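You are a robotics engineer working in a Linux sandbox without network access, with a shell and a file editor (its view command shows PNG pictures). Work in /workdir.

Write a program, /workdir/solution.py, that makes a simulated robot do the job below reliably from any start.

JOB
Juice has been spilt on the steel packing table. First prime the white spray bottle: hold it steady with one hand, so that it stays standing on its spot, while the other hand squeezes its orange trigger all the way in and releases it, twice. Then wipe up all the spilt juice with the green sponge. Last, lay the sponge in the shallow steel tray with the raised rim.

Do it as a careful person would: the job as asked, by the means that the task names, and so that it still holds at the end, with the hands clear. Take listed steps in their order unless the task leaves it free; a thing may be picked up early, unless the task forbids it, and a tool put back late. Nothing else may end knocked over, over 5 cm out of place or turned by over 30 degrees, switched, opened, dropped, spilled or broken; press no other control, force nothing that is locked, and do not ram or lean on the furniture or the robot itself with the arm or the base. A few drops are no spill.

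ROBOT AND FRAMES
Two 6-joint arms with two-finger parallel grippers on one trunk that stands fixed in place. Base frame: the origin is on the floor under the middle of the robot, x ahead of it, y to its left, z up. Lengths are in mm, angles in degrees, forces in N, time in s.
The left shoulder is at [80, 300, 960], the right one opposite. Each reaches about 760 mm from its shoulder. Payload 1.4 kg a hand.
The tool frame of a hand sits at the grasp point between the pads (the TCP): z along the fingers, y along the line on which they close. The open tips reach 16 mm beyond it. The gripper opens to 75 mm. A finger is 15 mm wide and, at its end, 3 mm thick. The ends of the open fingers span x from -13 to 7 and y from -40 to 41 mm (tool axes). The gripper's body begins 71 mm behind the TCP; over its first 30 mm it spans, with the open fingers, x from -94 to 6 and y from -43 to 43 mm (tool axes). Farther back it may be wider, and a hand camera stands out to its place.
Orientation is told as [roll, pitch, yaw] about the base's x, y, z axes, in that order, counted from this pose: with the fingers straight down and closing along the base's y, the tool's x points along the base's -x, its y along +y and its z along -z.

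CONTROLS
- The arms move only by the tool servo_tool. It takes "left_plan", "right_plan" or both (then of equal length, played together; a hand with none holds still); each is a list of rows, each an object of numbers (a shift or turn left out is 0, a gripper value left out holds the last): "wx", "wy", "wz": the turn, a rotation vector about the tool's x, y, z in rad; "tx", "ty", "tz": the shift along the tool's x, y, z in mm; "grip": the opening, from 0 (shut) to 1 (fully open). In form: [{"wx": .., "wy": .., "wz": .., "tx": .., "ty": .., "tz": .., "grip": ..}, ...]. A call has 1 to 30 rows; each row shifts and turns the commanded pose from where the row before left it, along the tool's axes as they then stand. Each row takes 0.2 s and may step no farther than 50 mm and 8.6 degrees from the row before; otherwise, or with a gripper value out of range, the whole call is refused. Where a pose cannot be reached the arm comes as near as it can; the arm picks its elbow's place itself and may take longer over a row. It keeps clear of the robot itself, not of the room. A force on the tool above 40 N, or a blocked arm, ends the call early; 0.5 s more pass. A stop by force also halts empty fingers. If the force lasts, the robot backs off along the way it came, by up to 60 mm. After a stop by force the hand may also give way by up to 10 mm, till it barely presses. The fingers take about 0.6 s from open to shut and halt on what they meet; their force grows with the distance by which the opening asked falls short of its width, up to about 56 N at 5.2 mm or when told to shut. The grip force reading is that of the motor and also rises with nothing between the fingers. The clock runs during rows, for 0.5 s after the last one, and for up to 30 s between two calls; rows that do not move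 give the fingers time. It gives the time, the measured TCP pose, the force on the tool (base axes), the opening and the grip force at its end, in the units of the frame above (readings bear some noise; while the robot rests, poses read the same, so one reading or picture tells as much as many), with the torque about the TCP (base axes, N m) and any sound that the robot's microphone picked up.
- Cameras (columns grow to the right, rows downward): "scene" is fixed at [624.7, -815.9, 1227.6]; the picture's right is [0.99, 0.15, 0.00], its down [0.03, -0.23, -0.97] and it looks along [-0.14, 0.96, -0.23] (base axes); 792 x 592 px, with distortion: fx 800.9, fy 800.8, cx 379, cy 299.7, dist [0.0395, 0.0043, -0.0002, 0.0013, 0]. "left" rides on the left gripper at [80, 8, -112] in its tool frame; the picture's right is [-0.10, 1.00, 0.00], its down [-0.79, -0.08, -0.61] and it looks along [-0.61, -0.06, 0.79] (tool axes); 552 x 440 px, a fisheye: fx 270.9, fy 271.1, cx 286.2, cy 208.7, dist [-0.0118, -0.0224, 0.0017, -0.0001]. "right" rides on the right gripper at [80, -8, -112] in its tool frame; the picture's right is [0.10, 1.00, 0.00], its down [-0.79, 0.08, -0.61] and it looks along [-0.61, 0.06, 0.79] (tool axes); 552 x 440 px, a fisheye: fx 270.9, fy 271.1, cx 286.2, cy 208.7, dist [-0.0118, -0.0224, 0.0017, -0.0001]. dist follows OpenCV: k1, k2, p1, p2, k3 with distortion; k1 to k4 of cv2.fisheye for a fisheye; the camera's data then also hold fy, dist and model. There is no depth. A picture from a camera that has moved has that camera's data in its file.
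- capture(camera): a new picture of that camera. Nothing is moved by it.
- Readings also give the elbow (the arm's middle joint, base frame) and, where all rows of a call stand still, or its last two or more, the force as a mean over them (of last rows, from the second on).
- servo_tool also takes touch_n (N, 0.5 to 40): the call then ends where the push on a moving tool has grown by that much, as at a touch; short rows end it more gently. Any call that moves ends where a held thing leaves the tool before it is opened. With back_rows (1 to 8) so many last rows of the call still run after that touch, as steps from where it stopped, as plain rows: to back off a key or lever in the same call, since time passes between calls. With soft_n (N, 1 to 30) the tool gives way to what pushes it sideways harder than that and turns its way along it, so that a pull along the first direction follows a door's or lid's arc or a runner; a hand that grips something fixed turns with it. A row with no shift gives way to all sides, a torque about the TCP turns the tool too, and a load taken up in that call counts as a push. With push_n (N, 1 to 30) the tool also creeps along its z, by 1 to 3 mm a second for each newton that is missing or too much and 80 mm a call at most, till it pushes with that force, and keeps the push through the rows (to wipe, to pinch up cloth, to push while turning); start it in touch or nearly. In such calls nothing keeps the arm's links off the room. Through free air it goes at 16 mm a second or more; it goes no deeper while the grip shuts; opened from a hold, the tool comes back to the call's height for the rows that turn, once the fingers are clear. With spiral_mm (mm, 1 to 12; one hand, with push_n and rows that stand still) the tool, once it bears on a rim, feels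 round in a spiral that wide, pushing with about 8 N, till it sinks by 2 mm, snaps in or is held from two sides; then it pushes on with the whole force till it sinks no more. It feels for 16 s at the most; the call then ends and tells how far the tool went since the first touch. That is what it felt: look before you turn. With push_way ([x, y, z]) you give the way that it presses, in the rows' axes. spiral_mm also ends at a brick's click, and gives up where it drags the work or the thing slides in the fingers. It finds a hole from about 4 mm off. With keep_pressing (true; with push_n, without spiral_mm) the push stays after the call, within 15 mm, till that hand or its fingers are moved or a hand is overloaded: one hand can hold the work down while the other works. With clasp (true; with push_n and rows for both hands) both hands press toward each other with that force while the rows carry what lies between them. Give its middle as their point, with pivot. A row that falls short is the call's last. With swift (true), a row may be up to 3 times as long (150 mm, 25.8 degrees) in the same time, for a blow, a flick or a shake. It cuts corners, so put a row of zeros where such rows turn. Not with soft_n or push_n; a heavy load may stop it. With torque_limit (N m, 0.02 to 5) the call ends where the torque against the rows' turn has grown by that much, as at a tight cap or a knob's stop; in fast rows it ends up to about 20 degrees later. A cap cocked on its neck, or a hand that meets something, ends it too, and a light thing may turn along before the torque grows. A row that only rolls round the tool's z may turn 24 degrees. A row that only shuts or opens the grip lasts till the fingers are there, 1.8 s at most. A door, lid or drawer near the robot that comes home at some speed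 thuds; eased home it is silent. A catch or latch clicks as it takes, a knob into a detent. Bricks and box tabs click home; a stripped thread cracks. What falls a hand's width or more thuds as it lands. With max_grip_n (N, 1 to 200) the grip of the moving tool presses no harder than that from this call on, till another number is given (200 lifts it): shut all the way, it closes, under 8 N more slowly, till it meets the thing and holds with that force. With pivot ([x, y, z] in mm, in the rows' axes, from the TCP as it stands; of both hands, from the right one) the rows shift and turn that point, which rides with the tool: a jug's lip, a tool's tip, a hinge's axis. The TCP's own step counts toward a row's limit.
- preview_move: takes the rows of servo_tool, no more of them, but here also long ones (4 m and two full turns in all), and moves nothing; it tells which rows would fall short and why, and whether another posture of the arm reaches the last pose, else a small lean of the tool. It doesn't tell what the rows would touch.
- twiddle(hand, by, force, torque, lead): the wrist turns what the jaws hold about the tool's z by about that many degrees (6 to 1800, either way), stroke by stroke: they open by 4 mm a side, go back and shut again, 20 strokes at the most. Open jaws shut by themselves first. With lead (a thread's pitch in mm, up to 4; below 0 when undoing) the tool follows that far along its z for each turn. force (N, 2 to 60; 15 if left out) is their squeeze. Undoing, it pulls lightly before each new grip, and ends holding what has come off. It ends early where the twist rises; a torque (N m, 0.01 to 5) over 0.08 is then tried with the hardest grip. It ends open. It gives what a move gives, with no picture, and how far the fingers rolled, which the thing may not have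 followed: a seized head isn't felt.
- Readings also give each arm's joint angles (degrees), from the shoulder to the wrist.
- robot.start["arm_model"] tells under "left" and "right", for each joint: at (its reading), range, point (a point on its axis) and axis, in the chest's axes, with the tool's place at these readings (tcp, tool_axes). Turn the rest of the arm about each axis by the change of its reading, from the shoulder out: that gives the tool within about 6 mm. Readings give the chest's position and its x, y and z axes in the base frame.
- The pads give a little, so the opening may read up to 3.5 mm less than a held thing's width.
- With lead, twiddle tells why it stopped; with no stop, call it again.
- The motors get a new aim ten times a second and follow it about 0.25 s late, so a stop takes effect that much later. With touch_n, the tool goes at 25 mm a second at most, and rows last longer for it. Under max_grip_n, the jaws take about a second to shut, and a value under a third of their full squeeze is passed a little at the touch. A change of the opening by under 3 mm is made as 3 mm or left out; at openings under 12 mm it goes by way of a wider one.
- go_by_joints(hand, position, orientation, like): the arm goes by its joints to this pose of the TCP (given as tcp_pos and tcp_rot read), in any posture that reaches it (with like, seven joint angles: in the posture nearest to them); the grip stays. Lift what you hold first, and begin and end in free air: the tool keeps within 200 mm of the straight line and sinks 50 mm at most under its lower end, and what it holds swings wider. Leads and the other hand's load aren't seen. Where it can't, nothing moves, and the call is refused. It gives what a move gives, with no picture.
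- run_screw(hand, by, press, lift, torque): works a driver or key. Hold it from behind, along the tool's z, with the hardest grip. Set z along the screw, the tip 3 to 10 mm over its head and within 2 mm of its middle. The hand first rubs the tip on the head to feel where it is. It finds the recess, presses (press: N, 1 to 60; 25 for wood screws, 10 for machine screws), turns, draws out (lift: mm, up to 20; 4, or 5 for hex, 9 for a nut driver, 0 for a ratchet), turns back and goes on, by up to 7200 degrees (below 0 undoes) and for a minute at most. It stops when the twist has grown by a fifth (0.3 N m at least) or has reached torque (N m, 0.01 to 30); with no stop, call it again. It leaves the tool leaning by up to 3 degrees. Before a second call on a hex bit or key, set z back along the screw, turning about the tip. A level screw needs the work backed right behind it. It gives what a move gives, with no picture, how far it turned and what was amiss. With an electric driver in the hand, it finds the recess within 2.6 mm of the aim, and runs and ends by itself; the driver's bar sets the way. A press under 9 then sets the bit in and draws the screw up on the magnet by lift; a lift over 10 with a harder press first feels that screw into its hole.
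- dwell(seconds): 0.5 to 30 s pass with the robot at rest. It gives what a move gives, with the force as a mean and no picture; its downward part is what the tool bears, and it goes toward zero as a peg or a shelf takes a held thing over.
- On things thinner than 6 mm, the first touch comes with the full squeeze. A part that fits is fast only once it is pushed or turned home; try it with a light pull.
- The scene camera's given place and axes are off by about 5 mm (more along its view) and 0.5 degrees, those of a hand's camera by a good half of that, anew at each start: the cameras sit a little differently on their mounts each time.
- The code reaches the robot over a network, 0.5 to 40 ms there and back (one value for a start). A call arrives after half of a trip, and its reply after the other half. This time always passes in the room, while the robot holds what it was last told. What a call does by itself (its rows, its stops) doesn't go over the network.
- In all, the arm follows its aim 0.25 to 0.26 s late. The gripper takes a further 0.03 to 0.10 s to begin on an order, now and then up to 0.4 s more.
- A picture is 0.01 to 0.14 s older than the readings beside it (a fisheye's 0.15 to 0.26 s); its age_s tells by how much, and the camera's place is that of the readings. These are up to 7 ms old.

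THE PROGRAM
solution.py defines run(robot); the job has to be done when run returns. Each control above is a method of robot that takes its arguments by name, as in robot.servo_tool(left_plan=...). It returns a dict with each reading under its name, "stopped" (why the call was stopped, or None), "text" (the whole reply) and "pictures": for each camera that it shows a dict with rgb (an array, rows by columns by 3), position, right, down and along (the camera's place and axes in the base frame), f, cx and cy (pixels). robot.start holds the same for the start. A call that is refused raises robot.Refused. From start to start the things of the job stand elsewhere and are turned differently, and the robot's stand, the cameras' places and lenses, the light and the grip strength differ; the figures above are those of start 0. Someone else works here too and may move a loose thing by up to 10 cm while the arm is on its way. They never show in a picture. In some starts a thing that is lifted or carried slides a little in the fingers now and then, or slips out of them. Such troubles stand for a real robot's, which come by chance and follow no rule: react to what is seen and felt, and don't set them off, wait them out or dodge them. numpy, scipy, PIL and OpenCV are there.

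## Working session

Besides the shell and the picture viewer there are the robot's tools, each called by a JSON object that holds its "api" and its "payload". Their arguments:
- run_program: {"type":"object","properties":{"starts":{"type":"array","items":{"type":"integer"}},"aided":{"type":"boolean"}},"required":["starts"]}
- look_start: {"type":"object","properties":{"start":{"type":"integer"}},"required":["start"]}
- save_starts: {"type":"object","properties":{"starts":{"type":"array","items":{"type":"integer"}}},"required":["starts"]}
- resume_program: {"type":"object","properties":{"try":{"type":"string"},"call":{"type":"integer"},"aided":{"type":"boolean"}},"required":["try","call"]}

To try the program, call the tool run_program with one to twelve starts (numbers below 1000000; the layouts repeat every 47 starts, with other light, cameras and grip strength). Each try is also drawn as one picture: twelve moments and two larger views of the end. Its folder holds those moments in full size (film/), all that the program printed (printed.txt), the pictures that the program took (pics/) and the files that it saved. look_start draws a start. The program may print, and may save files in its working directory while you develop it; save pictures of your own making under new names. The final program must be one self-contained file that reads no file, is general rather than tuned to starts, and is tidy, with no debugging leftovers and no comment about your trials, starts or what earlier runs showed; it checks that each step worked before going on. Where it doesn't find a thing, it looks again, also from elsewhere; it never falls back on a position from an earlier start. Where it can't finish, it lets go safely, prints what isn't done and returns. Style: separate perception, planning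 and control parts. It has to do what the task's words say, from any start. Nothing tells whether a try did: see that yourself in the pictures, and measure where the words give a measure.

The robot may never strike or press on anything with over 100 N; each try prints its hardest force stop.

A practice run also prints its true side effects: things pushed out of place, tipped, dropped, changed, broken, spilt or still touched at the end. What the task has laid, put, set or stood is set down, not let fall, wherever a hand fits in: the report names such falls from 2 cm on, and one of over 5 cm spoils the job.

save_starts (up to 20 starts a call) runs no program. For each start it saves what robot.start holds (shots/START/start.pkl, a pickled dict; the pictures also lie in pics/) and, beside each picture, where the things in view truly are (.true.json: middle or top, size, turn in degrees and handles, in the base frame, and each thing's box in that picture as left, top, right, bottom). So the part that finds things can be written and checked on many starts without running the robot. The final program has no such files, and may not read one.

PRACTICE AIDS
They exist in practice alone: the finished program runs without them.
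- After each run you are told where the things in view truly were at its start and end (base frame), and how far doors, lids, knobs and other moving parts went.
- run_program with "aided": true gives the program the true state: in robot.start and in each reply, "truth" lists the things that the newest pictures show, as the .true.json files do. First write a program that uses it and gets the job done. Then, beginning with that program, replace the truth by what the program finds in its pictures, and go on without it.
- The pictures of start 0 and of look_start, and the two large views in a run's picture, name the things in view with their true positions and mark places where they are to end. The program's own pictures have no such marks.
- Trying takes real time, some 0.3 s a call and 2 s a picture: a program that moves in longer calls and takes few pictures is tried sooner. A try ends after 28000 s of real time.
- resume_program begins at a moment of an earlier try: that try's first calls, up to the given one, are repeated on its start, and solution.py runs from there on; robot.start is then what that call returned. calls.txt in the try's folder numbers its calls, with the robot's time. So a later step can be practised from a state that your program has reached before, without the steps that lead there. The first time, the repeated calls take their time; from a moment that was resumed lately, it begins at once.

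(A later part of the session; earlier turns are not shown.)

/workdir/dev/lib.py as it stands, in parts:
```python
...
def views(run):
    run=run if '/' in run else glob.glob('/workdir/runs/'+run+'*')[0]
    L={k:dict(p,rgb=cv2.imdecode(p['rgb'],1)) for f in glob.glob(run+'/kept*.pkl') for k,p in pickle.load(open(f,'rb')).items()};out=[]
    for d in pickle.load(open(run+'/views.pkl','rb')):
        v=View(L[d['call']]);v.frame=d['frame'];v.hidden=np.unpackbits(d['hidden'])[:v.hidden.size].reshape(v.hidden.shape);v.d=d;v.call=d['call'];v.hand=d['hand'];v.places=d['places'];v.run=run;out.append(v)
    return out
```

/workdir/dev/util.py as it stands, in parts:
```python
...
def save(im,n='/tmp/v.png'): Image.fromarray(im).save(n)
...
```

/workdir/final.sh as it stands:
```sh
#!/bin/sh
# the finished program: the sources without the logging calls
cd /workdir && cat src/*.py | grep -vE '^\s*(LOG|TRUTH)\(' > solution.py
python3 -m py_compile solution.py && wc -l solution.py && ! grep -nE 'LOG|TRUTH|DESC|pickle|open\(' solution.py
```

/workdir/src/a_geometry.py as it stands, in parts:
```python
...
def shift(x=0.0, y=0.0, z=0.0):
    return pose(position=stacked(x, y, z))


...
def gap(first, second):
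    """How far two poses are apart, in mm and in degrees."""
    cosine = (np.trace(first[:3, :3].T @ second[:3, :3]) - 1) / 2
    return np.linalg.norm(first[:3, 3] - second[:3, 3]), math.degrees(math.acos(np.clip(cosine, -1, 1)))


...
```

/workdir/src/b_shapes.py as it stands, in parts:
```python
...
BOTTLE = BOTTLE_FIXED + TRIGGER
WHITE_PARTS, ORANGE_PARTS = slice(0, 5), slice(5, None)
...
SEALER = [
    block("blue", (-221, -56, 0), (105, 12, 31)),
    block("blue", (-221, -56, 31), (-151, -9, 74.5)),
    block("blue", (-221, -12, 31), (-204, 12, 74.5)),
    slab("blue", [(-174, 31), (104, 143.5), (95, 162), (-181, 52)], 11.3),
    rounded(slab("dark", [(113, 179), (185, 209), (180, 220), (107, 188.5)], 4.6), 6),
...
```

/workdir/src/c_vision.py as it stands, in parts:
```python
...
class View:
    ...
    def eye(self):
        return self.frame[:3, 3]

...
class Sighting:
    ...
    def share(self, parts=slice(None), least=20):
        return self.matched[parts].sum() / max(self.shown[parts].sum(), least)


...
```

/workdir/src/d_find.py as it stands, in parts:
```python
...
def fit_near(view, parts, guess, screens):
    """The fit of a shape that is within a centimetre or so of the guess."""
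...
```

```bash
cd /workdir/dev && sed -n 1,80p lib.py && ls ../runs | grep -E '^0(37|38|39|40)' | tr '\n' ' ' && ls ../runs/040_start344 && grep -n "def share" -A8 ../src/c_vision.py
```

```text
import sys,glob as _g
for _f in sorted(_g.glob('/workdir/src/[a-z]_*.py')): exec(compile(open(_f).read(),_f,'exec'))
from util import load,pics,snum,save,tile,allstarts,pickle,glob,rect,grid
np.set_printoptions(precision=1,suppress=True,linewidth=200)
def rd(r,h): return pose(Rotation.from_euler('xyz',r[h+'_tcp_rot'],degrees=True).as_matrix()@FINGERS_DOWN,r[h+'_tcp_pos'])
def rq(r,h): return np.radians(np.delete(r[h+'_joint angles'],2))
def mkview(c,p,r):
    v=View(p)
    for h in HANDS:
        C,R=arm_balls(h,rq(r,h),r[h+'_width']);v.hide(C,R+(4 if h==c else 18))
    return v
def truth(s):
    d,T=load(s%47);b=T['spray bottle'];c=T['sponge']['centre'];t=T['shallow steel tray'];a=T['third spray bottle trigger']['axis']
    return dict(bottle=upright(*b['centre'][:2],900,bearing(a)-90)@shift(x=-2.2),sponge=upright(c[0],c[1],900,20),tray=upright(*t['centre'][:2],900,t['yaw']),sealer=upright(c[0]+283,c[1]-107,900,90))
def draw(v,items,sc=3,pad=25,box=None):
    im=cv2.resize(v.rgb,None,fx=sc,fy=sc,interpolation=cv2.INTER_CUBIC);A=[]
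    for parts,F in items:
        P,_,o=outline(parts,apply(inverse(F),v.eye),max(1.2,2*np.linalg.norm(apply(F,parts[-1].corners[0])-v.eye)/v.focal[0]));px=v.project(apply(F,P));px=px[v.shows(px)];A.append(px)
        for x,y in px: cv2.circle(im,(int(round((x+.5)*sc-.5)),int(round((y+.5)*sc-.5))),1,(0,255,255) if parts[0].colour not in('blue','green') else (255,0,255),-1)
    A=np.vstack(A)
    if len(A) and pad is not None:
        lo=np.maximum(A.min(0)-pad,0).astype(int)*sc;hi=(A.max(0)+pad).astype(int)*sc;im=im[lo[1]:hi[1],lo[0]:hi[0]]
    return im[::-1,::-1]
def err(F,G): return np.r_[F[:3,3]-G[:3,3],np.degrees(turn_vector(F[:3,:3]@G[:3,:3].T))]
def jac(h,q):
    T=forward(h,q)[0];return np.array([err(forward(h,q+1e-4*e)[0],T) for e in np.eye(6)]).T/np.degrees(1e-4)
def calview(c,p,r):
    v=mkview(c,p,r);w,I=square_up(v,np.eye(3),4. if c!='scene' else .6)
    if c=='scene': v.frame=pose(turn(w)@v.frame[:3,:3],v.eye);v.doubt=(6,.2);return v
    q=rq(r,c);T=forward(c,q)[0];M=inverse(T)@v.frame;dq=np.zeros(6)
    for i in range(3):
        e=np.degrees(turn_vector(turn(w)@T[:3,:3]@forward(c,q+dq)[0][:3,:3].T));dq[3:]+=np.radians(np.linalg.solve(jac(c,q+dq)[3:,3:],e))
    v.tool=forward(c,q+dq)[0];v.frame=v.tool@M;v.doubt=(6,.3);v.dq=dq;return v
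def fitsz(im,w,h):
    s=min(w/im.shape[1],h/im.shape[0]);return cv2.resize(im,None,fx=s,fy=s,interpolation=cv2.INTER_AREA)
def LOG(*a): print(*a)
def views(run):
    run=run if '/' in run else glob.glob('/workdir/runs/'+run+'*')[0]
    L={k:dict(p,rgb=cv2.imdecode(p['rgb'],1)) for f in glob.glob(run+'/kept*.pkl') for k,p in pickle.load(open(f,'rb')).items()};out=[]
    for d in pickle.load(open(run+'/views.pkl','rb')):
        v=View(L[d['call']]);v.frame=d['frame'];v.hidden=np.unpackbits(d['hidden'])[:v.hidden.size].reshape(v.hidden.shape);v.d=d;v.call=d['call'];v.hand=d['hand'];v.places=d['places'];v.run=run;out.append(v)
    return out
037_start344 037_start371 038_start344 038_start351 038_start371 038_start377 039_start109 039_start116 039_start136 039_start156 039_start351 039_start48 039_start62 039_start69 039_start89 039_start95 040_start156 040_start330 040_start344 040_start351 040_start48 040_start62 040_start69 040_start89 calls.txt
film
film.png
kept0.pkl
kept60.pkl
log.pkl
log.txt
moves.pkl
pics
printed.txt
solution.py
views.pkl
203:    def share(self, parts=slice(None), least=20):
204-        return self.matched[parts].sum() / max(self.shown[parts].sum(), least)
205-
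206-
207-def doubt_about(view, frame, thing=(20, 20, 0, 0, 0, 15), camera=(5, 0.3)):
208-    """The covariance of a thing's pose as seen from a camera, if the thing may be off so far along and
209-    about the base's axes, and the camera so far in place and turn (mm, degrees)."""
210-    lever = np.eye(6)
211-    lever[:3, 3:] = np.cross(np.eye(3), frame[:3, 3] - view.eye).T
```

```bash
cd /workdir/dev && cat > t71.py <<'EOF'
from lib import *
rng=np.random.default_rng(1)
rows=[]
for run in ['040_start344','040_start330','040_start351','040_start48','040_start89','039_start109']:
    try: V=views(run)
    except Exception as e: print(run,e);continue
    V=[v for v in V if 'bottle' in v.places and 'sealer' in v.places and np.linalg.norm(v.places['bottle'][:2,3]-v.eye[:2])<330]
    for v in V[::2]:
        scr=[(p,v.places['sealer']) for p in SEALER];F=v.places['bottle']
        s=fit_near(v,BOTTLE,F,scr)
        if s.share(least=50)<0.4: continue
        rows.append((0,s.share(least=50),s.share(ORANGE_PARTS,18),0))
        for k in range(4):
            d=rng.uniform(25,100);a=rng.uniform(0,6.28)
            G=shift(d*math.cos(a),d*math.sin(a),0)@F
            t=fit_near(v,BOTTLE,G,scr)
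            rows.append((1,t.share(least=50),t.share(ORANGE_PARTS,18),gap(t.frame,s.frame)[0]))
R=np.array(rows);np.save('/tmp/R.npy',R)
T=R[R[:,0]==0];Fa=R[(R[:,0]==1)&(R[:,3]>15)]
print(len(T),len(Fa))
np.set_printoptions(precision=2)
for th in (.40,.42,.44,.46,.48): print(th,(T[:,1]>th).mean().round(3),(Fa[:,1]>th).mean().round(3))
print(np.percentile(Fa[:,2],[50,90,95,99]),np.percentile(T[:,2],[1,5,10,50]))
print(Fa[Fa[:,1]>.40])
print(T[T[:,1]<.52])
EOF
OMP_NUM_THREADS=1 OPENBLAS_NUM_THREADS=1 timeout 550 python3 t71.py
```

```text
194 768
0.4 1.0 0.128
0.42 0.985 0.092
0.44 0.974 0.073
0.46 0.954 0.053
0.48 0.933 0.038
[0.18 0.39 0.46 0.61] [0.15 0.39 0.51 0.78]
[[ 1.    0.44  0.44 58.23]
 [ 1.    0.46  0.51 27.95]
 [ 1.    0.44  0.43 37.45]
 [ 1.    0.45  0.57 28.  ]
 [ 1.    0.4   0.46 81.6 ]
 [ 1.    0.42  0.37 86.74]
 [ 1.    0.42  0.25 41.94]
 [ 1.    0.42  0.28 67.21]
 [ 1.    0.42  0.21 79.97]
 [ 1.    0.4   0.38 64.5 ]
 [ 1.    0.41  0.13 22.05]
 [ 1.    0.46  0.53 19.73]
 [ 1.    0.47  0.55 25.93]
 [ 1.    0.42  0.3  40.41]
 [ 1.    0.47  0.48 30.75]
 [ 1.    0.42  0.47 37.18]
 [ 1.    0.43  0.38 36.14]
 [ 1.    0.4   0.36 65.42]
 [ 1.    0.58  0.66 86.02]
 [ 1.    0.41  0.41 93.07]
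 [ 1.    0.42  0.3  33.37]
 [ 1.    0.5   0.33 37.41]
 [ 1.    0.49  0.47 59.43]
 [ 1.    0.46  0.27 76.41]
 [ 1.    0.46  0.31 37.15]
 [ 1.    0.57  0.55 45.5 ]
 [ 1.    0.55  0.55 47.02]
 [ 1.    0.42  0.35 71.36]
 [ 1.    0.44  0.06 83.97]
 [ 1.    0.58  0.03 50.87]
 [ 1.    0.51  0.01 50.59]
 [ 1.    0.45  0.23 51.86]
 [ 1.    0.49  0.18 41.06]
 [ 1.    0.54  0.42 37.32]
 [ 1.    0.47  0.44 15.55]
 [ 1.    0.51  0.43 25.75]
 [ 1.    0.44  0.36 79.06]
 [ 1.    0.4   0.54 49.58]
 [ 1.    0.42  0.33 46.49]
 [ 1.    0.42  0.24 49.78]
 [ 1.    0.46  0.39 59.63]
 [ 1.    0.45  0.21 31.11]
 [ 1.    0.58  0.51 70.55]
 [ 1.    0.41  0.31 80.33]
 [ 1.    0.57  0.63 19.77]
 [ 1.    0.4   0.42 28.13]
 [ 1.    0.5   0.   97.45]
 [ 1.    0.41  0.67 78.16]
 [ 1.    0.52  0.   68.36]
 [ 1.    0.42  0.   80.13]
 [ 1.    0.43  0.   59.59]
 [ 1.    0.61  0.   72.73]
 [ 1.    0.4   0.02 40.28]
 [ 1.    0.42  0.41 50.47]
 [ 1.    0.5   0.29 34.69]
 [ 1.    0.43  0.2  26.09]
 [ 1.    0.49  0.62 28.01]
 [ 1.    0.42  0.   67.97]
 [ 1.    0.47  0.07 76.21]
 [ 1.    0.47  0.58 66.18]
 [ 1.    0.48  0.43 32.47]
 [ 1.    0.4   0.43 45.24]
 [ 1.    0.5   0.44 27.55]
 [ 1.    0.48  0.33 33.66]
 [ 1.    0.45  0.3  38.57]
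 [ 1.    0.48  0.06 38.36]
 [ 1.    0.43  0.49 81.01]
 [ 1.    0.48  0.55 68.31]
 [ 1.    0.44  0.18 64.07]
 [ 1.    0.48  0.06 34.76]
 [ 1.    0.53  0.15 32.05]
 [ 1.    0.45  0.26 52.  ]
 [ 1.    0.48  0.39 32.33]
 [ 1.    0.43  0.21 69.86]
 [ 1.    0.41  0.7  84.22]
 [ 1.    0.48  0.4  33.26]
 [ 1.    0.41  0.02 98.65]
 [ 1.    0.42  0.   99.88]
 [ 1.    0.52  0.23 63.79]
 [ 1.    0.42  0.   83.03]
 [ 1.    0.44  0.   65.21]
 [ 1.    0.4   0.36 20.33]
 [ 1.    0.7   0.7  27.45]
 [ 1.    0.41  0.49 51.61]
 [ 1.    0.49  0.45 20.74]
 [ 1.    0.56  0.56 87.19]
 [ 1.    0.49  0.32 45.7 ]
 [ 1.    0.46  0.37 35.42]
 [ 1.    0.46  0.34 40.96]
 [ 1.    0.42  0.38 54.78]
 [ 1.    0.41  0.46 46.99]
 [ 1.    0.51  0.55 90.32]
 [ 1.    0.43  0.36 95.93]
 [ 1.    0.43  0.06 43.48]
 [ 1.    0.46  0.38 40.85]
 [ 1.    0.44  0.45 25.97]
 [ 1.    0.47  0.46 25.7 ]
 [ 1.    0.45  0.37 37.63]]
[[0.   0.49 0.65 0.  ]
 [0.   0.48 0.7  0.  ]
 [0.   0.45 0.61 0.  ]
 [0.   0.46 0.53 0.  ]
 [0.   0.42 0.46 0.  ]
 [0.   0.46 0.51 0.  ]
 [0.   0.48 0.51 0.  ]
 [0.   0.51 0.52 0.  ]
 [0.   0.42 0.52 0.  ]
 [0.   0.45 0.38 0.  ]
 [0.   0.44 0.52 0.  ]
 [0.   0.52 0.46 0.  ]
 [0.   0.41 0.39 0.  ]
 [0.   0.44 0.39 0.  ]
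 [0.   0.5  0.48 0.  ]
 [0.   0.44 0.64 0.  ]
 [0.   0.51 0.46 0.  ]
 [0.   0.49 0.56 0.  ]
 [0.   0.48 0.53 0.  ]
 [0.   0.41 0.5  0.  ]]
```

```bash
cd /workdir && ./final.sh && awk 'length>120{print FILENAME": "FNR": "length}' solution.py; python3 -m pyflakes solution.py 2>&1 | head; cp solution.py old/solution_final_041.py; sed -n 1,40p solution.py
```

```text
2062 solution.py
python3.13: No module named pyflakes
"""Primes the spray bottle, wipes up the spilt juice with the sponge and lays the sponge in the tray.

Geometry, shapes: poses, the arms' kinematics and models of the things and of the hand.
Perception:       fits those models to the hand cameras' pictures; a filter follows the things' places
                  and the errors of the arms' readings.
Planning:         chooses hands, grasps, wiping strokes and clear ways.
Control:          takes the soft arms to true poses.
The job:          the steps in their order, each checked and tried again after a setback.
"""
import math
from collections import namedtuple
from contextlib import suppress
from functools import lru_cache, partial

import cv2
import numpy as np
from scipy import ndimage
from scipy.sparse import csr_matrix
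from scipy.sparse.csgraph import dijkstra
from scipy.spatial import ConvexHull, cKDTree
from scipy.spatial.distance import cdist
from scipy.spatial.transform import Rotation

# =============================================================================
# GEOMETRY: poses and the arms' kinematics (mm; poses are 4 x 4 matrices)
# =============================================================================

UP = np.array([0.0, 0.0, 1.0])
HANDS = ("left", "right")
SIDE = {"left": 1.0, "right": -1.0}
OTHER = {"left": "right", "right": "left"}
FINGERS_DOWN = np.diag([-1.0, 1.0, -1.0])
FULL_OPENING, FINGER_TIP = 75.0, 16.0

TURRET_X, TURRET_Y, SHOULDER_Z, SHOULDER_OUT = 60.0, 300.0, 960.0, 20.0
UPPER_ARM, FOREARM, WRIST_LINK = 264.0, math.hypot(245.0, 60.0), 74.0
FOREARM_CRANK = math.atan2(60.0, 245.0)
WRIST_IN_TOOL = np.array([-44.0, 0.0, -166.5])
JOINT_LOW = np.radians([-148.0, -88.0, 2.0, -88.0, 2.0, -118.0])
JOINT_HIGH = np.radians([173.0, 118.0, 175.0, 88.0, 178.0, 118.0])
```

{"api": "run_program", "payload": {"starts": [383,384,385,386,387,388,389,390,391,392,393,394]}}

```text
start 383: the program ran to its end; ended at 283 s after 184 calls; force stops 0; side effects: none; picture: runs/041_start383/film.png
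truly, at the start (base frame, mm): spray bottle middle [620.0, 99.0, 1035.0], turned 178.0 degrees; third spray bottle trigger middle [657.0, 98.0, 1125.0], turned to -0.0 degrees (shut 0.0, open 20.0); sponge middle [430.0, 130.0, 915.0]; shallow steel tray middle [542.0, -216.0, 911.0], turned -176.0 degrees; label scale print button middle [517.0, -513.0, 919.0], slid to -0.0 (shut 0.0, open 3.0); label scale tare button middle [517.0, -547.0, 919.0], slid to -0.0 (shut 0.0, open 3.0); label scale middle [627.0, -455.0, 909.0], turned -90.0 degrees; label scale pan middle [651.0, -455.0, 929.0], slid to 0.2 (shut 0.0, open 9.0); bag sealer bar middle [713.0, 23.0, 1019.0], turned to 22.0 degrees (shut 0.0, open 22.0)
truly, at the end (base frame, mm): spray bottle middle [633.0, 97.0, 1035.0], turned -176.0 degrees; third spray bottle trigger middle [669.0, 99.0, 1125.0], turned to -0.0 degrees (shut 0.0, open 20.0); sponge middle [543.0, -214.0, 919.0]; shallow steel tray middle [542.0, -216.0, 911.0], turned -176.0 degrees; bag sealer bar middle [713.0, 23.0, 1019.0], turned to 22.0 degrees (shut 0.0, open 22.0); label scale print button middle [517.0, -513.0, 919.0], slid to -0.0 (shut 0.0, open 3.0); label scale middle [627.0, -455.0, 909.0], turned -90.0 degrees; label scale pan middle [651.0, -455.0, 929.0], slid to 0.2 (shut 0.0, open 9.0); label scale tare button middle [517.0, -547.0, 919.0], slid to -0.0 (shut 0.0, open 3.0)
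truly, parts that move: third spray bottle trigger turns from 0 (shut) to 20 (open) degrees: -0 at the start, -0 to 20 on the way, -0 at the end; label scale print button slides from 0 (shut) to 3 (open) mm: -0 at the start, -0 to -0 on the way, -0 at the end; label scale tare button slides from 0 (shut) to 3 (open) mm: -0 at the start, -0 to -0 on the way, -0 at the end; label scale pan slides from 0 (shut) to 9 (open) mm: 0.2 at the start, 0.2 to 0.2 on the way, 0.2 at the end; bag sealer bar turns from 0 (shut) to 22 (open) degrees: 22 at the start, 22 to 22 on the way, 22 at the end; stopcock turns from 90 (shut) to 0 (open) degrees: 0 at the start, 0 to 0 on the way, 0 at the end
Done.

start 384: the program ran to its end; ended at 368 s after 257 calls; force stops 0; side effects: none; picture: runs/041_start384/film.png
truly, at the start (base frame, mm): spray bottle middle [657.0, 173.0, 1035.0], turned -54.0 degrees; third spray bottle trigger middle [635.0, 203.0, 1125.0], turned to -0.0 degrees (shut 0.0, open 20.0); sponge middle [430.0, 180.0, 915.0]; shallow steel tray middle [509.0, -166.0, 911.0], turned 0.0 degrees; label scale print button middle [545.0, -438.0, 919.0], slid to -0.0 (shut 0.0, open 3.0); label scale tare button middle [545.0, -472.0, 919.0], slid to -0.0 (shut 0.0, open 3.0); label scale middle [655.0, -380.0, 909.0], turned -90.0 degrees; label scale pan middle [679.0, -380.0, 929.0], slid to 0.2 (shut 0.0, open 9.0); rye loaf middle [488.0, -650.0, 937.0], turned 20.0 degrees
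truly, at the end (base frame, mm): spray bottle middle [656.0, 173.0, 1035.0], turned -54.0 degrees; third spray bottle trigger middle [634.0, 203.0, 1125.0], turned to -0.0 degrees (shut 0.0, open 20.0); sponge middle [509.0, -166.0, 919.0]; shallow steel tray middle [509.0, -166.0, 911.0], turned 1.0 degrees; bag sealer bar middle [713.0, 73.0, 1019.0], turned to 22.0 degrees (shut 0.0, open 22.0); label scale print button middle [545.0, -438.0, 919.0], slid to -0.0 (shut 0.0, open 3.0); label scale tare button middle [545.0, -472.0, 919.0], slid to -0.0 (shut 0.0, open 3.0); label scale middle [655.0, -380.0, 909.0], turned -90.0 degrees; label scale pan middle [679.0, -380.0, 929.0], slid to 0.2 (shut 0.0, open 9.0)
truly, parts that move: third spray bottle trigger turns from 0 (shut) to 20 (open) degrees: -0 at the start, -0 to 20 on the way, -0 at the end; label scale print button slides from 0 (shut) to 3 (open) mm: -0 at the start, -0 to -0 on the way, -0 at the end; label scale tare button slides from 0 (shut) to 3 (open) mm: -0 at the start, -0 to -0 on the way, -0 at the end; label scale pan slides from 0 (shut) to 9 (open) mm: 0.2 at the start, 0.2 to 0.2 on the way, 0.2 at the end; bag sealer bar turns from 0 (shut) to 22 (open) degrees: 22 at the start, 22 to 22 on the way, 22 at the end; stopcock turns from 90 (shut) to 0 (open) degrees: 0 at the start, 0 to 0 on the way, 0 at the end
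priming the bottle: the bottle is not where it was
Done.

start 385: the program ran to its end; ended at 428 s after 281 calls; force stops 0; side effects: none; picture: runs/041_start385/film.png
truly, at the start (base frame, mm): spray bottle middle [738.0, 58.0, 1035.0], turned 9.0 degrees; third spray bottle trigger middle [701.0, 52.0, 1125.0], turned to -0.0 degrees (shut 0.0, open 20.0); sponge middle [530.0, 80.0, 915.0]; shallow steel tray middle [586.0, -220.0, 911.0], turned -180.0 degrees; label scale print button middle [651.0, -538.0, 919.0], slid to -0.0 (shut 0.0, open 3.0); label scale tare button middle [651.0, -572.0, 919.0], slid to -0.0 (shut 0.0, open 3.0); label scale middle [761.0, -480.0, 909.0], turned -90.0 degrees; label scale pan middle [785.0, -480.0, 929.0], slid to 0.2 (shut 0.0, open 9.0)
truly, at the end (base frame, mm): spray bottle middle [738.0, 55.0, 1035.0], turned 16.0 degrees; third spray bottle trigger middle [703.0, 45.0, 1125.0], turned to -0.0 degrees (shut 0.0, open 20.0); sponge middle [590.0, -220.0, 919.0]; shallow steel tray middle [586.0, -220.0, 911.0], turned 180.0 degrees
truly, parts that move: third spray bottle trigger turns from 0 (shut) to 20 (open) degrees: -0 at the start, -0 to 20 on the way, -0 at the end; label scale print button slides from 0 (shut) to 3 (open) mm: -0 at the start, -0 to -0 on the way, -0 at the end; label scale tare button slides from 0 (shut) to 3 (open) mm: -0 at the start, -0 to -0 on the way, -0 at the end; label scale pan slides from 0 (shut) to 9 (open) mm: 0.2 at the start, 0.2 to 0.2 on the way, 0.2 at the end; bag sealer bar turns from 0 (shut) to 22 (open) degrees: 22 at the start, 22 to 22 on the way, 22 at the end; stopcock turns from 90 (shut) to 0 (open) degrees: 0 at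 the start, 0 to 0 on the way, 0 at the end
The two hands cannot both get at the bottle as it stands; for the priming it is moved by 0 mm and turned by 30 degrees.
Done.

start 386: the program ran to its end; ended at 267 s after 170 calls; force stops 0; side effects: none; picture: runs/041_start386/film.png
truly, at the start (base frame, mm): spray bottle middle [627.0, 173.0, 1035.0], turned -145.0 degrees; third spray bottle trigger middle [657.0, 194.0, 1125.0], turned to -0.0 degrees (shut 0.0, open 20.0); sponge middle [430.0, 180.0, 915.0]; shallow steel tray middle [515.0, -171.0, 911.0], turned -179.0 degrees; label scale print button middle [490.0, -438.0, 919.0], slid to -0.0 (shut 0.0, open 3.0); label scale tare button middle [490.0, -472.0, 919.0], slid to -0.0 (shut 0.0, open 3.0); label scale middle [600.0, -380.0, 909.0], turned -90.0 degrees; label scale pan middle [624.0, -380.0, 929.0], slid to 0.2 (shut 0.0, open 9.0); rye loaf middle [433.0, -650.0, 937.0], turned 20.0 degrees
truly, at the end (base frame, mm): spray bottle middle [627.0, 174.0, 1035.0], turned -145.0 degrees; third spray bottle trigger middle [657.0, 195.0, 1125.0], turned to -0.0 degrees (shut 0.0, open 20.0); sponge middle [515.0, -171.0, 919.0]; shallow steel tray middle [515.0, -171.0, 911.0], turned -179.0 degrees; label scale print button middle [490.0, -438.0, 919.0], slid to -0.0 (shut 0.0, open 3.0); bag sealer bar middle [713.0, 73.0, 1019.0], turned to 22.0 degrees (shut 0.0, open 22.0); label scale tare button middle [490.0, -472.0, 919.0], slid to -0.0 (shut 0.0, open 3.0); label scale middle [600.0, -380.0, 909.0], turned -90.0 degrees; label scale pan middle [624.0, -380.0, 929.0], slid to 0.2 (shut 0.0, open 9.0)
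truly, parts that move: third spray bottle trigger turns from 0 (shut) to 20 (open) degrees: -0 at the start, -0 to 20 on the way, -0 at the end; label scale print button slides from 0 (shut) to 3 (open) mm: -0 at the start, -0 to -0 on the way, -0 at the end; label scale tare button slides from 0 (shut) to 3 (open) mm: -0 at the start, -0 to -0 on the way, -0 at the end; label scale pan slides from 0 (shut) to 9 (open) mm: 0.2 at the start, 0.2 to 0.2 on the way, 0.2 at the end; bag sealer bar turns from 0 (shut) to 22 (open) degrees: 22 at the start, 22 to 22 on the way, 22 at the end; stopcock turns from 90 (shut) to 0 (open) degrees: 0 at the start, 0 to 0 on the way, 0 at the end
Done.

start 387: the program ran to its end; ended at 373 s after 256 calls; force stops 0; side effects: none; picture: runs/041_start387/film.png
truly, at the start (base frame, mm): spray bottle middle [633.0, 159.0, 1035.0], turned 77.0 degrees; third spray bottle trigger middle [625.0, 123.0, 1125.0], turned to -0.0 degrees (shut 0.0, open 20.0); sponge middle [480.0, 130.0, 915.0]; shallow steel tray middle [493.0, -218.0, 911.0], turned -95.0 degrees; label scale print button middle [567.0, -518.0, 919.0], slid to -0.0 (shut 0.0, open 3.0); label scale tare button middle [567.0, -552.0, 919.0], slid to -0.0 (shut 0.0, open 3.0); label scale middle [677.0, -460.0, 909.0], turned -90.0 degrees; label scale pan middle [701.0, -460.0, 929.0], slid to 0.2 (shut 0.0, open 9.0)
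truly, at the end (base frame, mm): spray bottle middle [628.0, 155.0, 1035.0], turned 78.0 degrees; third spray bottle trigger middle [621.0, 119.0, 1125.0], turned to -0.0 degrees (shut 0.0, open 20.0); sponge middle [498.0, -211.0, 919.0]; shallow steel tray middle [493.0, -218.0, 911.0], turned -95.0 degrees; bag sealer bar middle [763.0, 23.0, 1019.0], turned to 22.0 degrees (shut 0.0, open 22.0); label scale print button middle [567.0, -518.0, 919.0], slid to -0.0 (shut 0.0, open 3.0)
truly, parts that move: third spray bottle trigger turns from 0 (shut) to 20 (open) degrees: -0 at the start, -0 to 20 on the way, -0 at the end; label scale print button slides from 0 (shut) to 3 (open) mm: -0 at the start, -0 to -0 on the way, -0 at the end; label scale tare button slides from 0 (shut) to 3 (open) mm: -0 at the start, -0 to -0 on the way, -0 at the end; label scale pan slides from 0 (shut) to 9 (open) mm: 0.2 at the start, 0.2 to 0.2 on the way, 0.2 at the end; bag sealer bar turns from 0 (shut) to 22 (open) degrees: 22 at the start, 22 to 22 on the way, 22 at the end; stopcock turns from 90 (shut) to 0 (open) degrees: 0 at the start, 0 to 0 on the way, 0 at the end
The two hands cannot both get at the bottle as it stands; for the priming it is moved by 0 mm and turned by 45 degrees.
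Done.

start 388: the program ran to its end; ended at 427 s after 289 calls; force stops 0; side effects: none; picture: runs/041_start388/film.png
truly, at the start (base frame, mm): spray bottle middle [707.0, 203.0, 1035.0], turned 157.0 degrees; third spray bottle trigger middle [741.0, 189.0, 1125.0], turned to -0.0 degrees (shut 0.0, open 20.0); sponge middle [380.0, 130.0, 915.0]; shallow steel tray middle [486.0, -195.0, 911.0], turned -21.0 degrees; label scale print button middle [513.0, -488.0, 919.0], slid to -0.0 (shut 0.0, open 3.0); label scale tare button middle [513.0, -522.0, 919.0], slid to -0.0 (shut 0.0, open 3.0); rye loaf middle [456.0, -700.0, 937.0], turned 20.0 degrees; label scale middle [623.0, -430.0, 909.0], turned -90.0 degrees; label scale pan middle [647.0, -430.0, 929.0], slid to 0.2 (shut 0.0, open 9.0)
truly, at the end (base frame, mm): spray bottle middle [711.0, 203.0, 1035.0], turned 144.0 degrees; third spray bottle trigger middle [740.0, 181.0, 1125.0], turned to -0.0 degrees (shut 0.0, open 20.0); sponge middle [489.0, -197.0, 919.0]; shallow steel tray middle [486.0, -195.0, 911.0], turned -21.0 degrees; bag sealer bar middle [663.0, 23.0, 1019.0], turned to 22.0 degrees (shut 0.0, open 22.0); label scale print button middle [513.0, -488.0, 919.0], slid to -0.0 (shut 0.0, open 3.0); label scale middle [623.0, -430.0, 909.0], turned -90.0 degrees; label scale tare button middle [513.0, -522.0, 919.0], slid to -0.0 (shut 0.0, open 3.0); label scale pan middle [647.0, -430.0, 929.0], slid to 0.2 (shut 0.0, open 9.0)
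truly, parts that move: third spray bottle trigger turns from 0 (shut) to 20 (open) degrees: -0 at the start, -0 to 20 on the way, -0 at the end; label scale print button slides from 0 (shut) to 3 (open) mm: -0 at the start, -0 to -0 on the way, -0 at the end; label scale tare button slides from 0 (shut) to 3 (open) mm: -0 at the start, -0 to -0 on the way, -0 at the end; label scale pan slides from 0 (shut) to 9 (open) mm: 0.2 at the start, 0.2 to 0.2 on the way, 0.2 at the end; bag sealer bar turns from 0 (shut) to 22 (open) degrees: 22 at the start, 22 to 22 on the way, 22 at the end; stopcock turns from 90 (shut) to 0 (open) degrees: 0 at the start, 0 to 0 on the way, 0 at the end
The two hands cannot both get at the bottle as it stands; for the priming it is moved by 80 mm and turned by 75 degrees.
Done.

start 389: the program ran to its end; ended at 386 s after 267 calls; force stops 0; side effects: none; picture: runs/041_start389/film.png
truly, at the start (base frame, mm): spray bottle middle [667.0, 178.0, 1035.0], turned -84.0 degrees; third spray bottle trigger middle [663.0, 215.0, 1125.0], turned to -0.0 degrees (shut 0.0, open 20.0); sponge middle [530.0, 130.0, 915.0]; shallow steel tray middle [680.0, -205.0, 911.0], turned 3.0 degrees; label scale print button middle [662.0, -488.0, 919.0], slid to -0.0 (shut 0.0, open 3.0); label scale tare button middle [662.0, -522.0, 919.0], slid to -0.0 (shut 0.0, open 3.0); label scale middle [772.0, -430.0, 909.0], turned -90.0 degrees; label scale pan middle [796.0, -430.0, 929.0], slid to 0.2 (shut 0.0, open 9.0)
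truly, at the end (base frame, mm): spray bottle middle [663.0, 184.0, 1035.0], turned -85.0 degrees; third spray bottle trigger middle [659.0, 220.0, 1125.0], turned to -0.0 degrees (shut 0.0, open 20.0); sponge middle [668.0, -206.0, 919.0]; shallow steel tray middle [680.0, -205.0, 911.0], turned 3.0 degrees
truly, parts that move: third spray bottle trigger turns from 0 (shut) to 20 (open) degrees: -0 at the start, -0 to 20 on the way, -0 at the end; label scale print button slides from 0 (shut) to 3 (open) mm: -0 at the start, -0 to -0 on the way, -0 at the end; label scale tare button slides from 0 (shut) to 3 (open) mm: -0 at the start, -0 to -0 on the way, -0 at the end; label scale pan slides from 0 (shut) to 9 (open) mm: 0.2 at the start, 0.2 to 0.2 on the way, 0.2 at the end; bag sealer bar turns from 0 (shut) to 22 (open) degrees: 22 at the start, 22 to 22 on the way, 22 at the end; stopcock turns from 90 (shut) to 0 (open) degrees: 0 at the start, 0 to 0 on the way, 0 at the end
The two hands cannot both get at the bottle as it stands; for the priming it is moved by 0 mm and turned by 45 degrees.
Done.

start 390: the program ran to its end; ended at 370 s after 259 calls; force stops 0; side effects: none; picture: runs/041_start390/film.png
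truly, at the start (base frame, mm): spray bottle middle [597.0, 176.0, 1035.0], turned 86.0 degrees; third spray bottle trigger middle [594.0, 139.0, 1125.0], turned to -0.0 degrees (shut 0.0, open 20.0); sponge middle [480.0, 180.0, 915.0]; shallow steel tray middle [543.0, -137.0, 911.0], turned -169.0 degrees; label scale print button middle [538.0, -438.0, 919.0], slid to -0.0 (shut 0.0, open 3.0); label scale tare button middle [538.0, -472.0, 919.0], slid to -0.0 (shut 0.0, open 3.0); label scale middle [648.0, -380.0, 909.0], turned -90.0 degrees; label scale pan middle [672.0, -380.0, 929.0], slid to 0.2 (shut 0.0, open 9.0); rye loaf middle [481.0, -650.0, 937.0], turned 20.0 degrees
truly, at the end (base frame, mm): spray bottle middle [596.0, 176.0, 1035.0], turned 88.0 degrees; third spray bottle trigger middle [594.0, 140.0, 1125.0], turned to -0.0 degrees (shut 0.0, open 20.0); sponge middle [544.0, -132.0, 919.0]; shallow steel tray middle [543.0, -137.0, 911.0], turned -169.0 degrees; label scale print button middle [538.0, -438.0, 919.0], slid to -0.0 (shut 0.0, open 3.0); label scale tare button middle [538.0, -472.0, 919.0], slid to -0.0 (shut 0.0, open 3.0); label scale middle [648.0, -380.0, 909.0], turned -90.0 degrees; label scale pan middle [672.0, -380.0, 929.0], slid to 0.2 (shut 0.0, open 9.0); bag sealer bar middle [763.0, 73.0, 1019.0], turned to 22.0 degrees (shut 0.0, open 22.0)
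truly, parts that move: third spray bottle trigger turns from 0 (shut) to 20 (open) degrees: -0 at the start, -0 to 20 on the way, -0 at the end; label scale print button slides from 0 (shut) to 3 (open) mm: -0 at the start, -0 to -0 on the way, -0 at the end; label scale tare button slides from 0 (shut) to 3 (open) mm: -0 at the start, -0 to -0 on the way, -0 at the end; label scale pan slides from 0 (shut) to 9 (open) mm: 0.2 at the start, 0.2 to 0.2 on the way, 0.2 at the end; bag sealer bar turns from 0 (shut) to 22 (open) degrees: 22 at the start, 22 to 22 on the way, 22 at the end
The two hands cannot both get at the bottle as it stands; for the priming it is moved by 0 mm and turned by 30 degrees.
Done.

start 391: the program ran to its end; ended at 558 s after 394 calls; force stops 0; side effects: none; picture: runs/041_start391/film.png
truly, at the start (base frame, mm): spray bottle middle [820.0, 189.0, 1035.0], turned 11.0 degrees; third spray bottle trigger middle [784.0, 182.0, 1125.0], turned to -0.0 degrees (shut 0.0, open 20.0); sponge middle [480.0, 130.0, 915.0]; shallow steel tray middle [612.0, -196.0, 911.0], turned 87.0 degrees; label scale print button middle [601.0, -488.0, 919.0], slid to -0.0 (shut 0.0, open 3.0); label scale tare button middle [601.0, -522.0, 919.0], slid to -0.0 (shut 0.0, open 3.0); label scale middle [711.0, -430.0, 909.0], turned -90.0 degrees
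truly, at the end (base frame, mm): spray bottle middle [833.0, 183.0, 1035.0], turned 5.0 degrees; third spray bottle trigger middle [796.0, 180.0, 1125.0], turned to -0.0 degrees (shut 0.0, open 20.0); sponge middle [600.0, -185.0, 919.0]; shallow steel tray middle [612.0, -196.0, 911.0], turned 86.0 degrees; label scale print button middle [601.0, -488.0, 919.0], slid to -0.0 (shut 0.0, open 3.0); bag sealer bar middle [763.0, 23.0, 1019.0], turned to 22.0 degrees (shut 0.0, open 22.0)
truly, parts that move: third spray bottle trigger turns from 0 (shut) to 20 (open) degrees: -0 at the start, -0 to 20 on the way, -0 at the end; label scale print button slides from 0 (shut) to 3 (open) mm: -0 at the start, -0 to -0 on the way, -0 at the end; label scale tare button slides from 0 (shut) to 3 (open) mm: -0 at the start, -0 to -0 on the way, -0 at the end; bag sealer bar turns from 0 (shut) to 22 (open) degrees: 22 at the start, 22 to 22 on the way, 22 at the end; stopcock turns from 90 (shut) to 0 (open) degrees: 0 at the start, 0 to 0 on the way, 0 at the end; label scale pan slides from 0 (shut) to 9 (open) mm: 0.2 at the start, 0.2 to 0.2 on the way, 0.2 at the end
The two hands cannot both get at the bottle as it stands; for the priming it is moved by 161 mm and turned by 45 degrees.
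Done.

start 392: the program ran to its end; ended at 289 s after 184 calls; force stops 0; side effects: none; picture: runs/041_start392/film.png
truly, at the start (base frame, mm): spray bottle middle [623.0, 99.0, 1035.0], turned 161.0 degrees; third spray bottle trigger middle [658.0, 87.0, 1125.0], turned to -0.0 degrees (shut 0.0, open 20.0); sponge middle [480.0, 130.0, 915.0]; shallow steel tray middle [633.0, -199.0, 911.0], turned -168.0 degrees; label scale print button middle [593.0, -488.0, 919.0], slid to -0.0 (shut 0.0, open 3.0); label scale tare button middle [593.0, -522.0, 919.0], slid to -0.0 (shut 0.0, open 3.0); label scale middle [703.0, -430.0, 909.0], turned -90.0 degrees; label scale pan middle [727.0, -430.0, 929.0], slid to 0.2 (shut 0.0, open 9.0)
truly, at the end (base frame, mm): spray bottle middle [623.0, 98.0, 1035.0], turned 160.0 degrees; third spray bottle trigger middle [658.0, 85.0, 1125.0], turned to -0.0 degrees (shut 0.0, open 20.0); sponge middle [644.0, -195.0, 919.0]; shallow steel tray middle [633.0, -199.0, 911.0], turned -169.0 degrees; label scale print button middle [593.0, -488.0, 919.0], slid to -0.0 (shut 0.0, open 3.0); bag sealer bar middle [763.0, 23.0, 1019.0], turned to 22.0 degrees (shut 0.0, open 22.0)
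truly, parts that move: third spray bottle trigger turns from 0 (shut) to 20 (open) degrees: -0 at the start, -0 to 20 on the way, -0 at the end; label scale print button slides from 0 (shut) to 3 (open) mm: -0 at the start, -0 to -0 on the way, -0 at the end; label scale tare button slides from 0 (shut) to 3 (open) mm: -0 at the start, -0 to -0 on the way, -0 at the end; label scale pan slides from 0 (shut) to 9 (open) mm: 0.2 at the start, 0.2 to 0.2 on the way, 0.2 at the end; bag sealer bar turns from 0 (shut) to 22 (open) degrees: 22 at the start, 22 to 22 on the way, 22 at the end; stopcock turns from 90 (shut) to 0 (open) degrees: 0 at the start, 0 to 0 on the way, 0 at the end
Done.

start 393: the program ran to its end; ended at 340 s after 215 calls; force stops 0; side effects: none; picture: runs/041_start393/film.png
truly, at the start (base frame, mm): spray bottle middle [694.0, 50.0, 1035.0], turned -72.0 degrees; third spray bottle trigger middle [683.0, 85.0, 1125.0], turned to -0.0 degrees (shut 0.0, open 20.0); sponge middle [480.0, 80.0, 915.0]; shallow steel tray middle [613.0, -250.0, 911.0], turned 162.0 degrees; label scale print button middle [584.0, -538.0, 919.0], slid to -0.0 (shut 0.0, open 3.0); label scale tare button middle [584.0, -572.0, 919.0], slid to -0.0 (shut 0.0, open 3.0); label scale middle [694.0, -480.0, 909.0], turned -90.0 degrees
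truly, at the end (base frame, mm): spray bottle middle [695.0, 45.0, 1035.0], turned -78.0 degrees; third spray bottle trigger middle [687.0, 81.0, 1125.0], turned to -0.0 degrees (shut 0.0, open 20.0); sponge middle [613.0, -243.0, 919.0]; shallow steel tray middle [613.0, -250.0, 911.0], turned 162.0 degrees; bag sealer bar middle [763.0, -27.0, 1019.0], turned to 22.0 degrees (shut 0.0, open 22.0)
truly, parts that move: third spray bottle trigger turns from 0 (shut) to 20 (open) degrees: -0 at the start, -0 to 20 on the way, -0 at the end; label scale print button slides from 0 (shut) to 3 (open) mm: -0 at the start, -0 to -0 on the way, -0 at the end; label scale tare button slides from 0 (shut) to 3 (open) mm: -0 at the start, -0 to -0 on the way, -0 at the end; bag sealer bar turns from 0 (shut) to 22 (open) degrees: 22 at the start, 22 to 22 on the way, 22 at the end; stopcock turns from 90 (shut) to 0 (open) degrees: 0 at the start, 0 to 0 on the way, 0 at the end; label scale pan slides from 0 (shut) to 9 (open) mm: 0.2 at the start, 0.2 to 0.2 on the way, 0.2 at the end
priming the bottle: the hand has not closed on the bottle
Done.

start 394: the program ran to its end; ended at 281 s after 182 calls; force stops 0; side effects: none; picture: runs/041_start394/film.png
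truly, at the start (base frame, mm): spray bottle middle [604.0, 139.0, 1035.0], turned 110.0 degrees; third spray bottle trigger middle [616.0, 104.0, 1125.0], turned to -0.0 degrees (shut 0.0, open 20.0); sponge middle [480.0, 80.0, 915.0]; shallow steel tray middle [618.0, -260.0, 911.0], turned 0.0 degrees; label scale print button middle [585.0, -538.0, 919.0], slid to -0.0 (shut 0.0, open 3.0); label scale tare button middle [585.0, -572.0, 919.0], slid to -0.0 (shut 0.0, open 3.0); label scale middle [695.0, -480.0, 909.0], turned -90.0 degrees
truly, at the end (base frame, mm): spray bottle middle [604.0, 140.0, 1035.0], turned 110.0 degrees; third spray bottle trigger middle [616.0, 105.0, 1125.0], turned to -0.0 degrees (shut 0.0, open 20.0); sponge middle [615.0, -259.0, 919.0]; shallow steel tray middle [618.0, -260.0, 911.0], turned 0.0 degrees; bag sealer bar middle [763.0, -27.0, 1019.0], turned to 22.0 degrees (shut 0.0, open 22.0)
truly, parts that move: third spray bottle trigger turns from 0 (shut) to 20 (open) degrees: -0 at the start, -0 to 20 on the way, -0 at the end; label scale print button slides from 0 (shut) to 3 (open) mm: -0 at the start, -0 to -0 on the way, -0 at the end; label scale tare button slides from 0 (shut) to 3 (open) mm: -0 at the start, -0 to -0 on the way, -0 at the end; bag sealer bar turns from 0 (shut) to 22 (open) degrees: 22 at the start, 22 to 22 on the way, 22 at the end; stopcock turns from 90 (shut) to 0 (open) degrees: 0 at the start, 0 to 0 on the way, 0 at the end; label scale pan slides from 0 (shut) to 9 (open) mm: 0.2 at the start, 0.2 to 0.2 on the way, 0.2 at the end
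Done.
```

```bash
cd /workdir/dev && cat clean2.py && OMP_NUM_THREADS=1 python3 clean2.py 041 && cp /tmp/v.png /tmp/v041.png
```

```text
"""before/after crops round the spill from the program's own pictures (final build)"""
import sys,glob,cv2,numpy as np
from util import save,tile
ims=[]
for run in sorted(sum([glob.glob('/workdir/runs/'+a+'*') for a in sys.argv[1:]],[])):
    R=sorted(glob.glob(run+'/pics/*_right.png'));first=cv2.imread(R[1])[::-1,::-1,::-1]
    f=first.astype(float)+1;o=(f[...,0]-f[...,2])/(f[...,0]+f[...,2])
    import json
    J=[json.load(open(p[:-3]+'json')) for p in R]
    near=[i for i in range(2,len(R)) if np.linalg.norm(np.subtract(J[i]['position'],J[1]['position']))<25 and np.dot(J[i]['along'],J[1]['along'])>.98]
    last=cv2.imread(R[near[-1]])[::-1,::-1,::-1]
    l=last.astype(float)+1;ol=(l[...,0]-l[...,2])/(l[...,0]+l[...,2])
    d=cv2.GaussianBlur(o*(f.sum(2)>200),(0,0),6)-cv2.dilate(cv2.GaussianBlur(ol,(0,0),6),np.ones((31,31)));d[:215]=0;d[380:]=0
    y,x=np.unravel_index(d.argmax(),d.shape)
    for im in (first,last):
        c=cv2.getRectSubPix(np.ascontiguousarray(im),(200,130),(float(x+25),float(y-15)));c=cv2.resize(c,None,fx=2,fy=2,interpolation=cv2.INTER_CUBIC)
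        cv2.putText(c,run.split('start')[1],(3,16),0,.6,(255,255,0),2);ims.append(c)
save(tile(ims,4))
```

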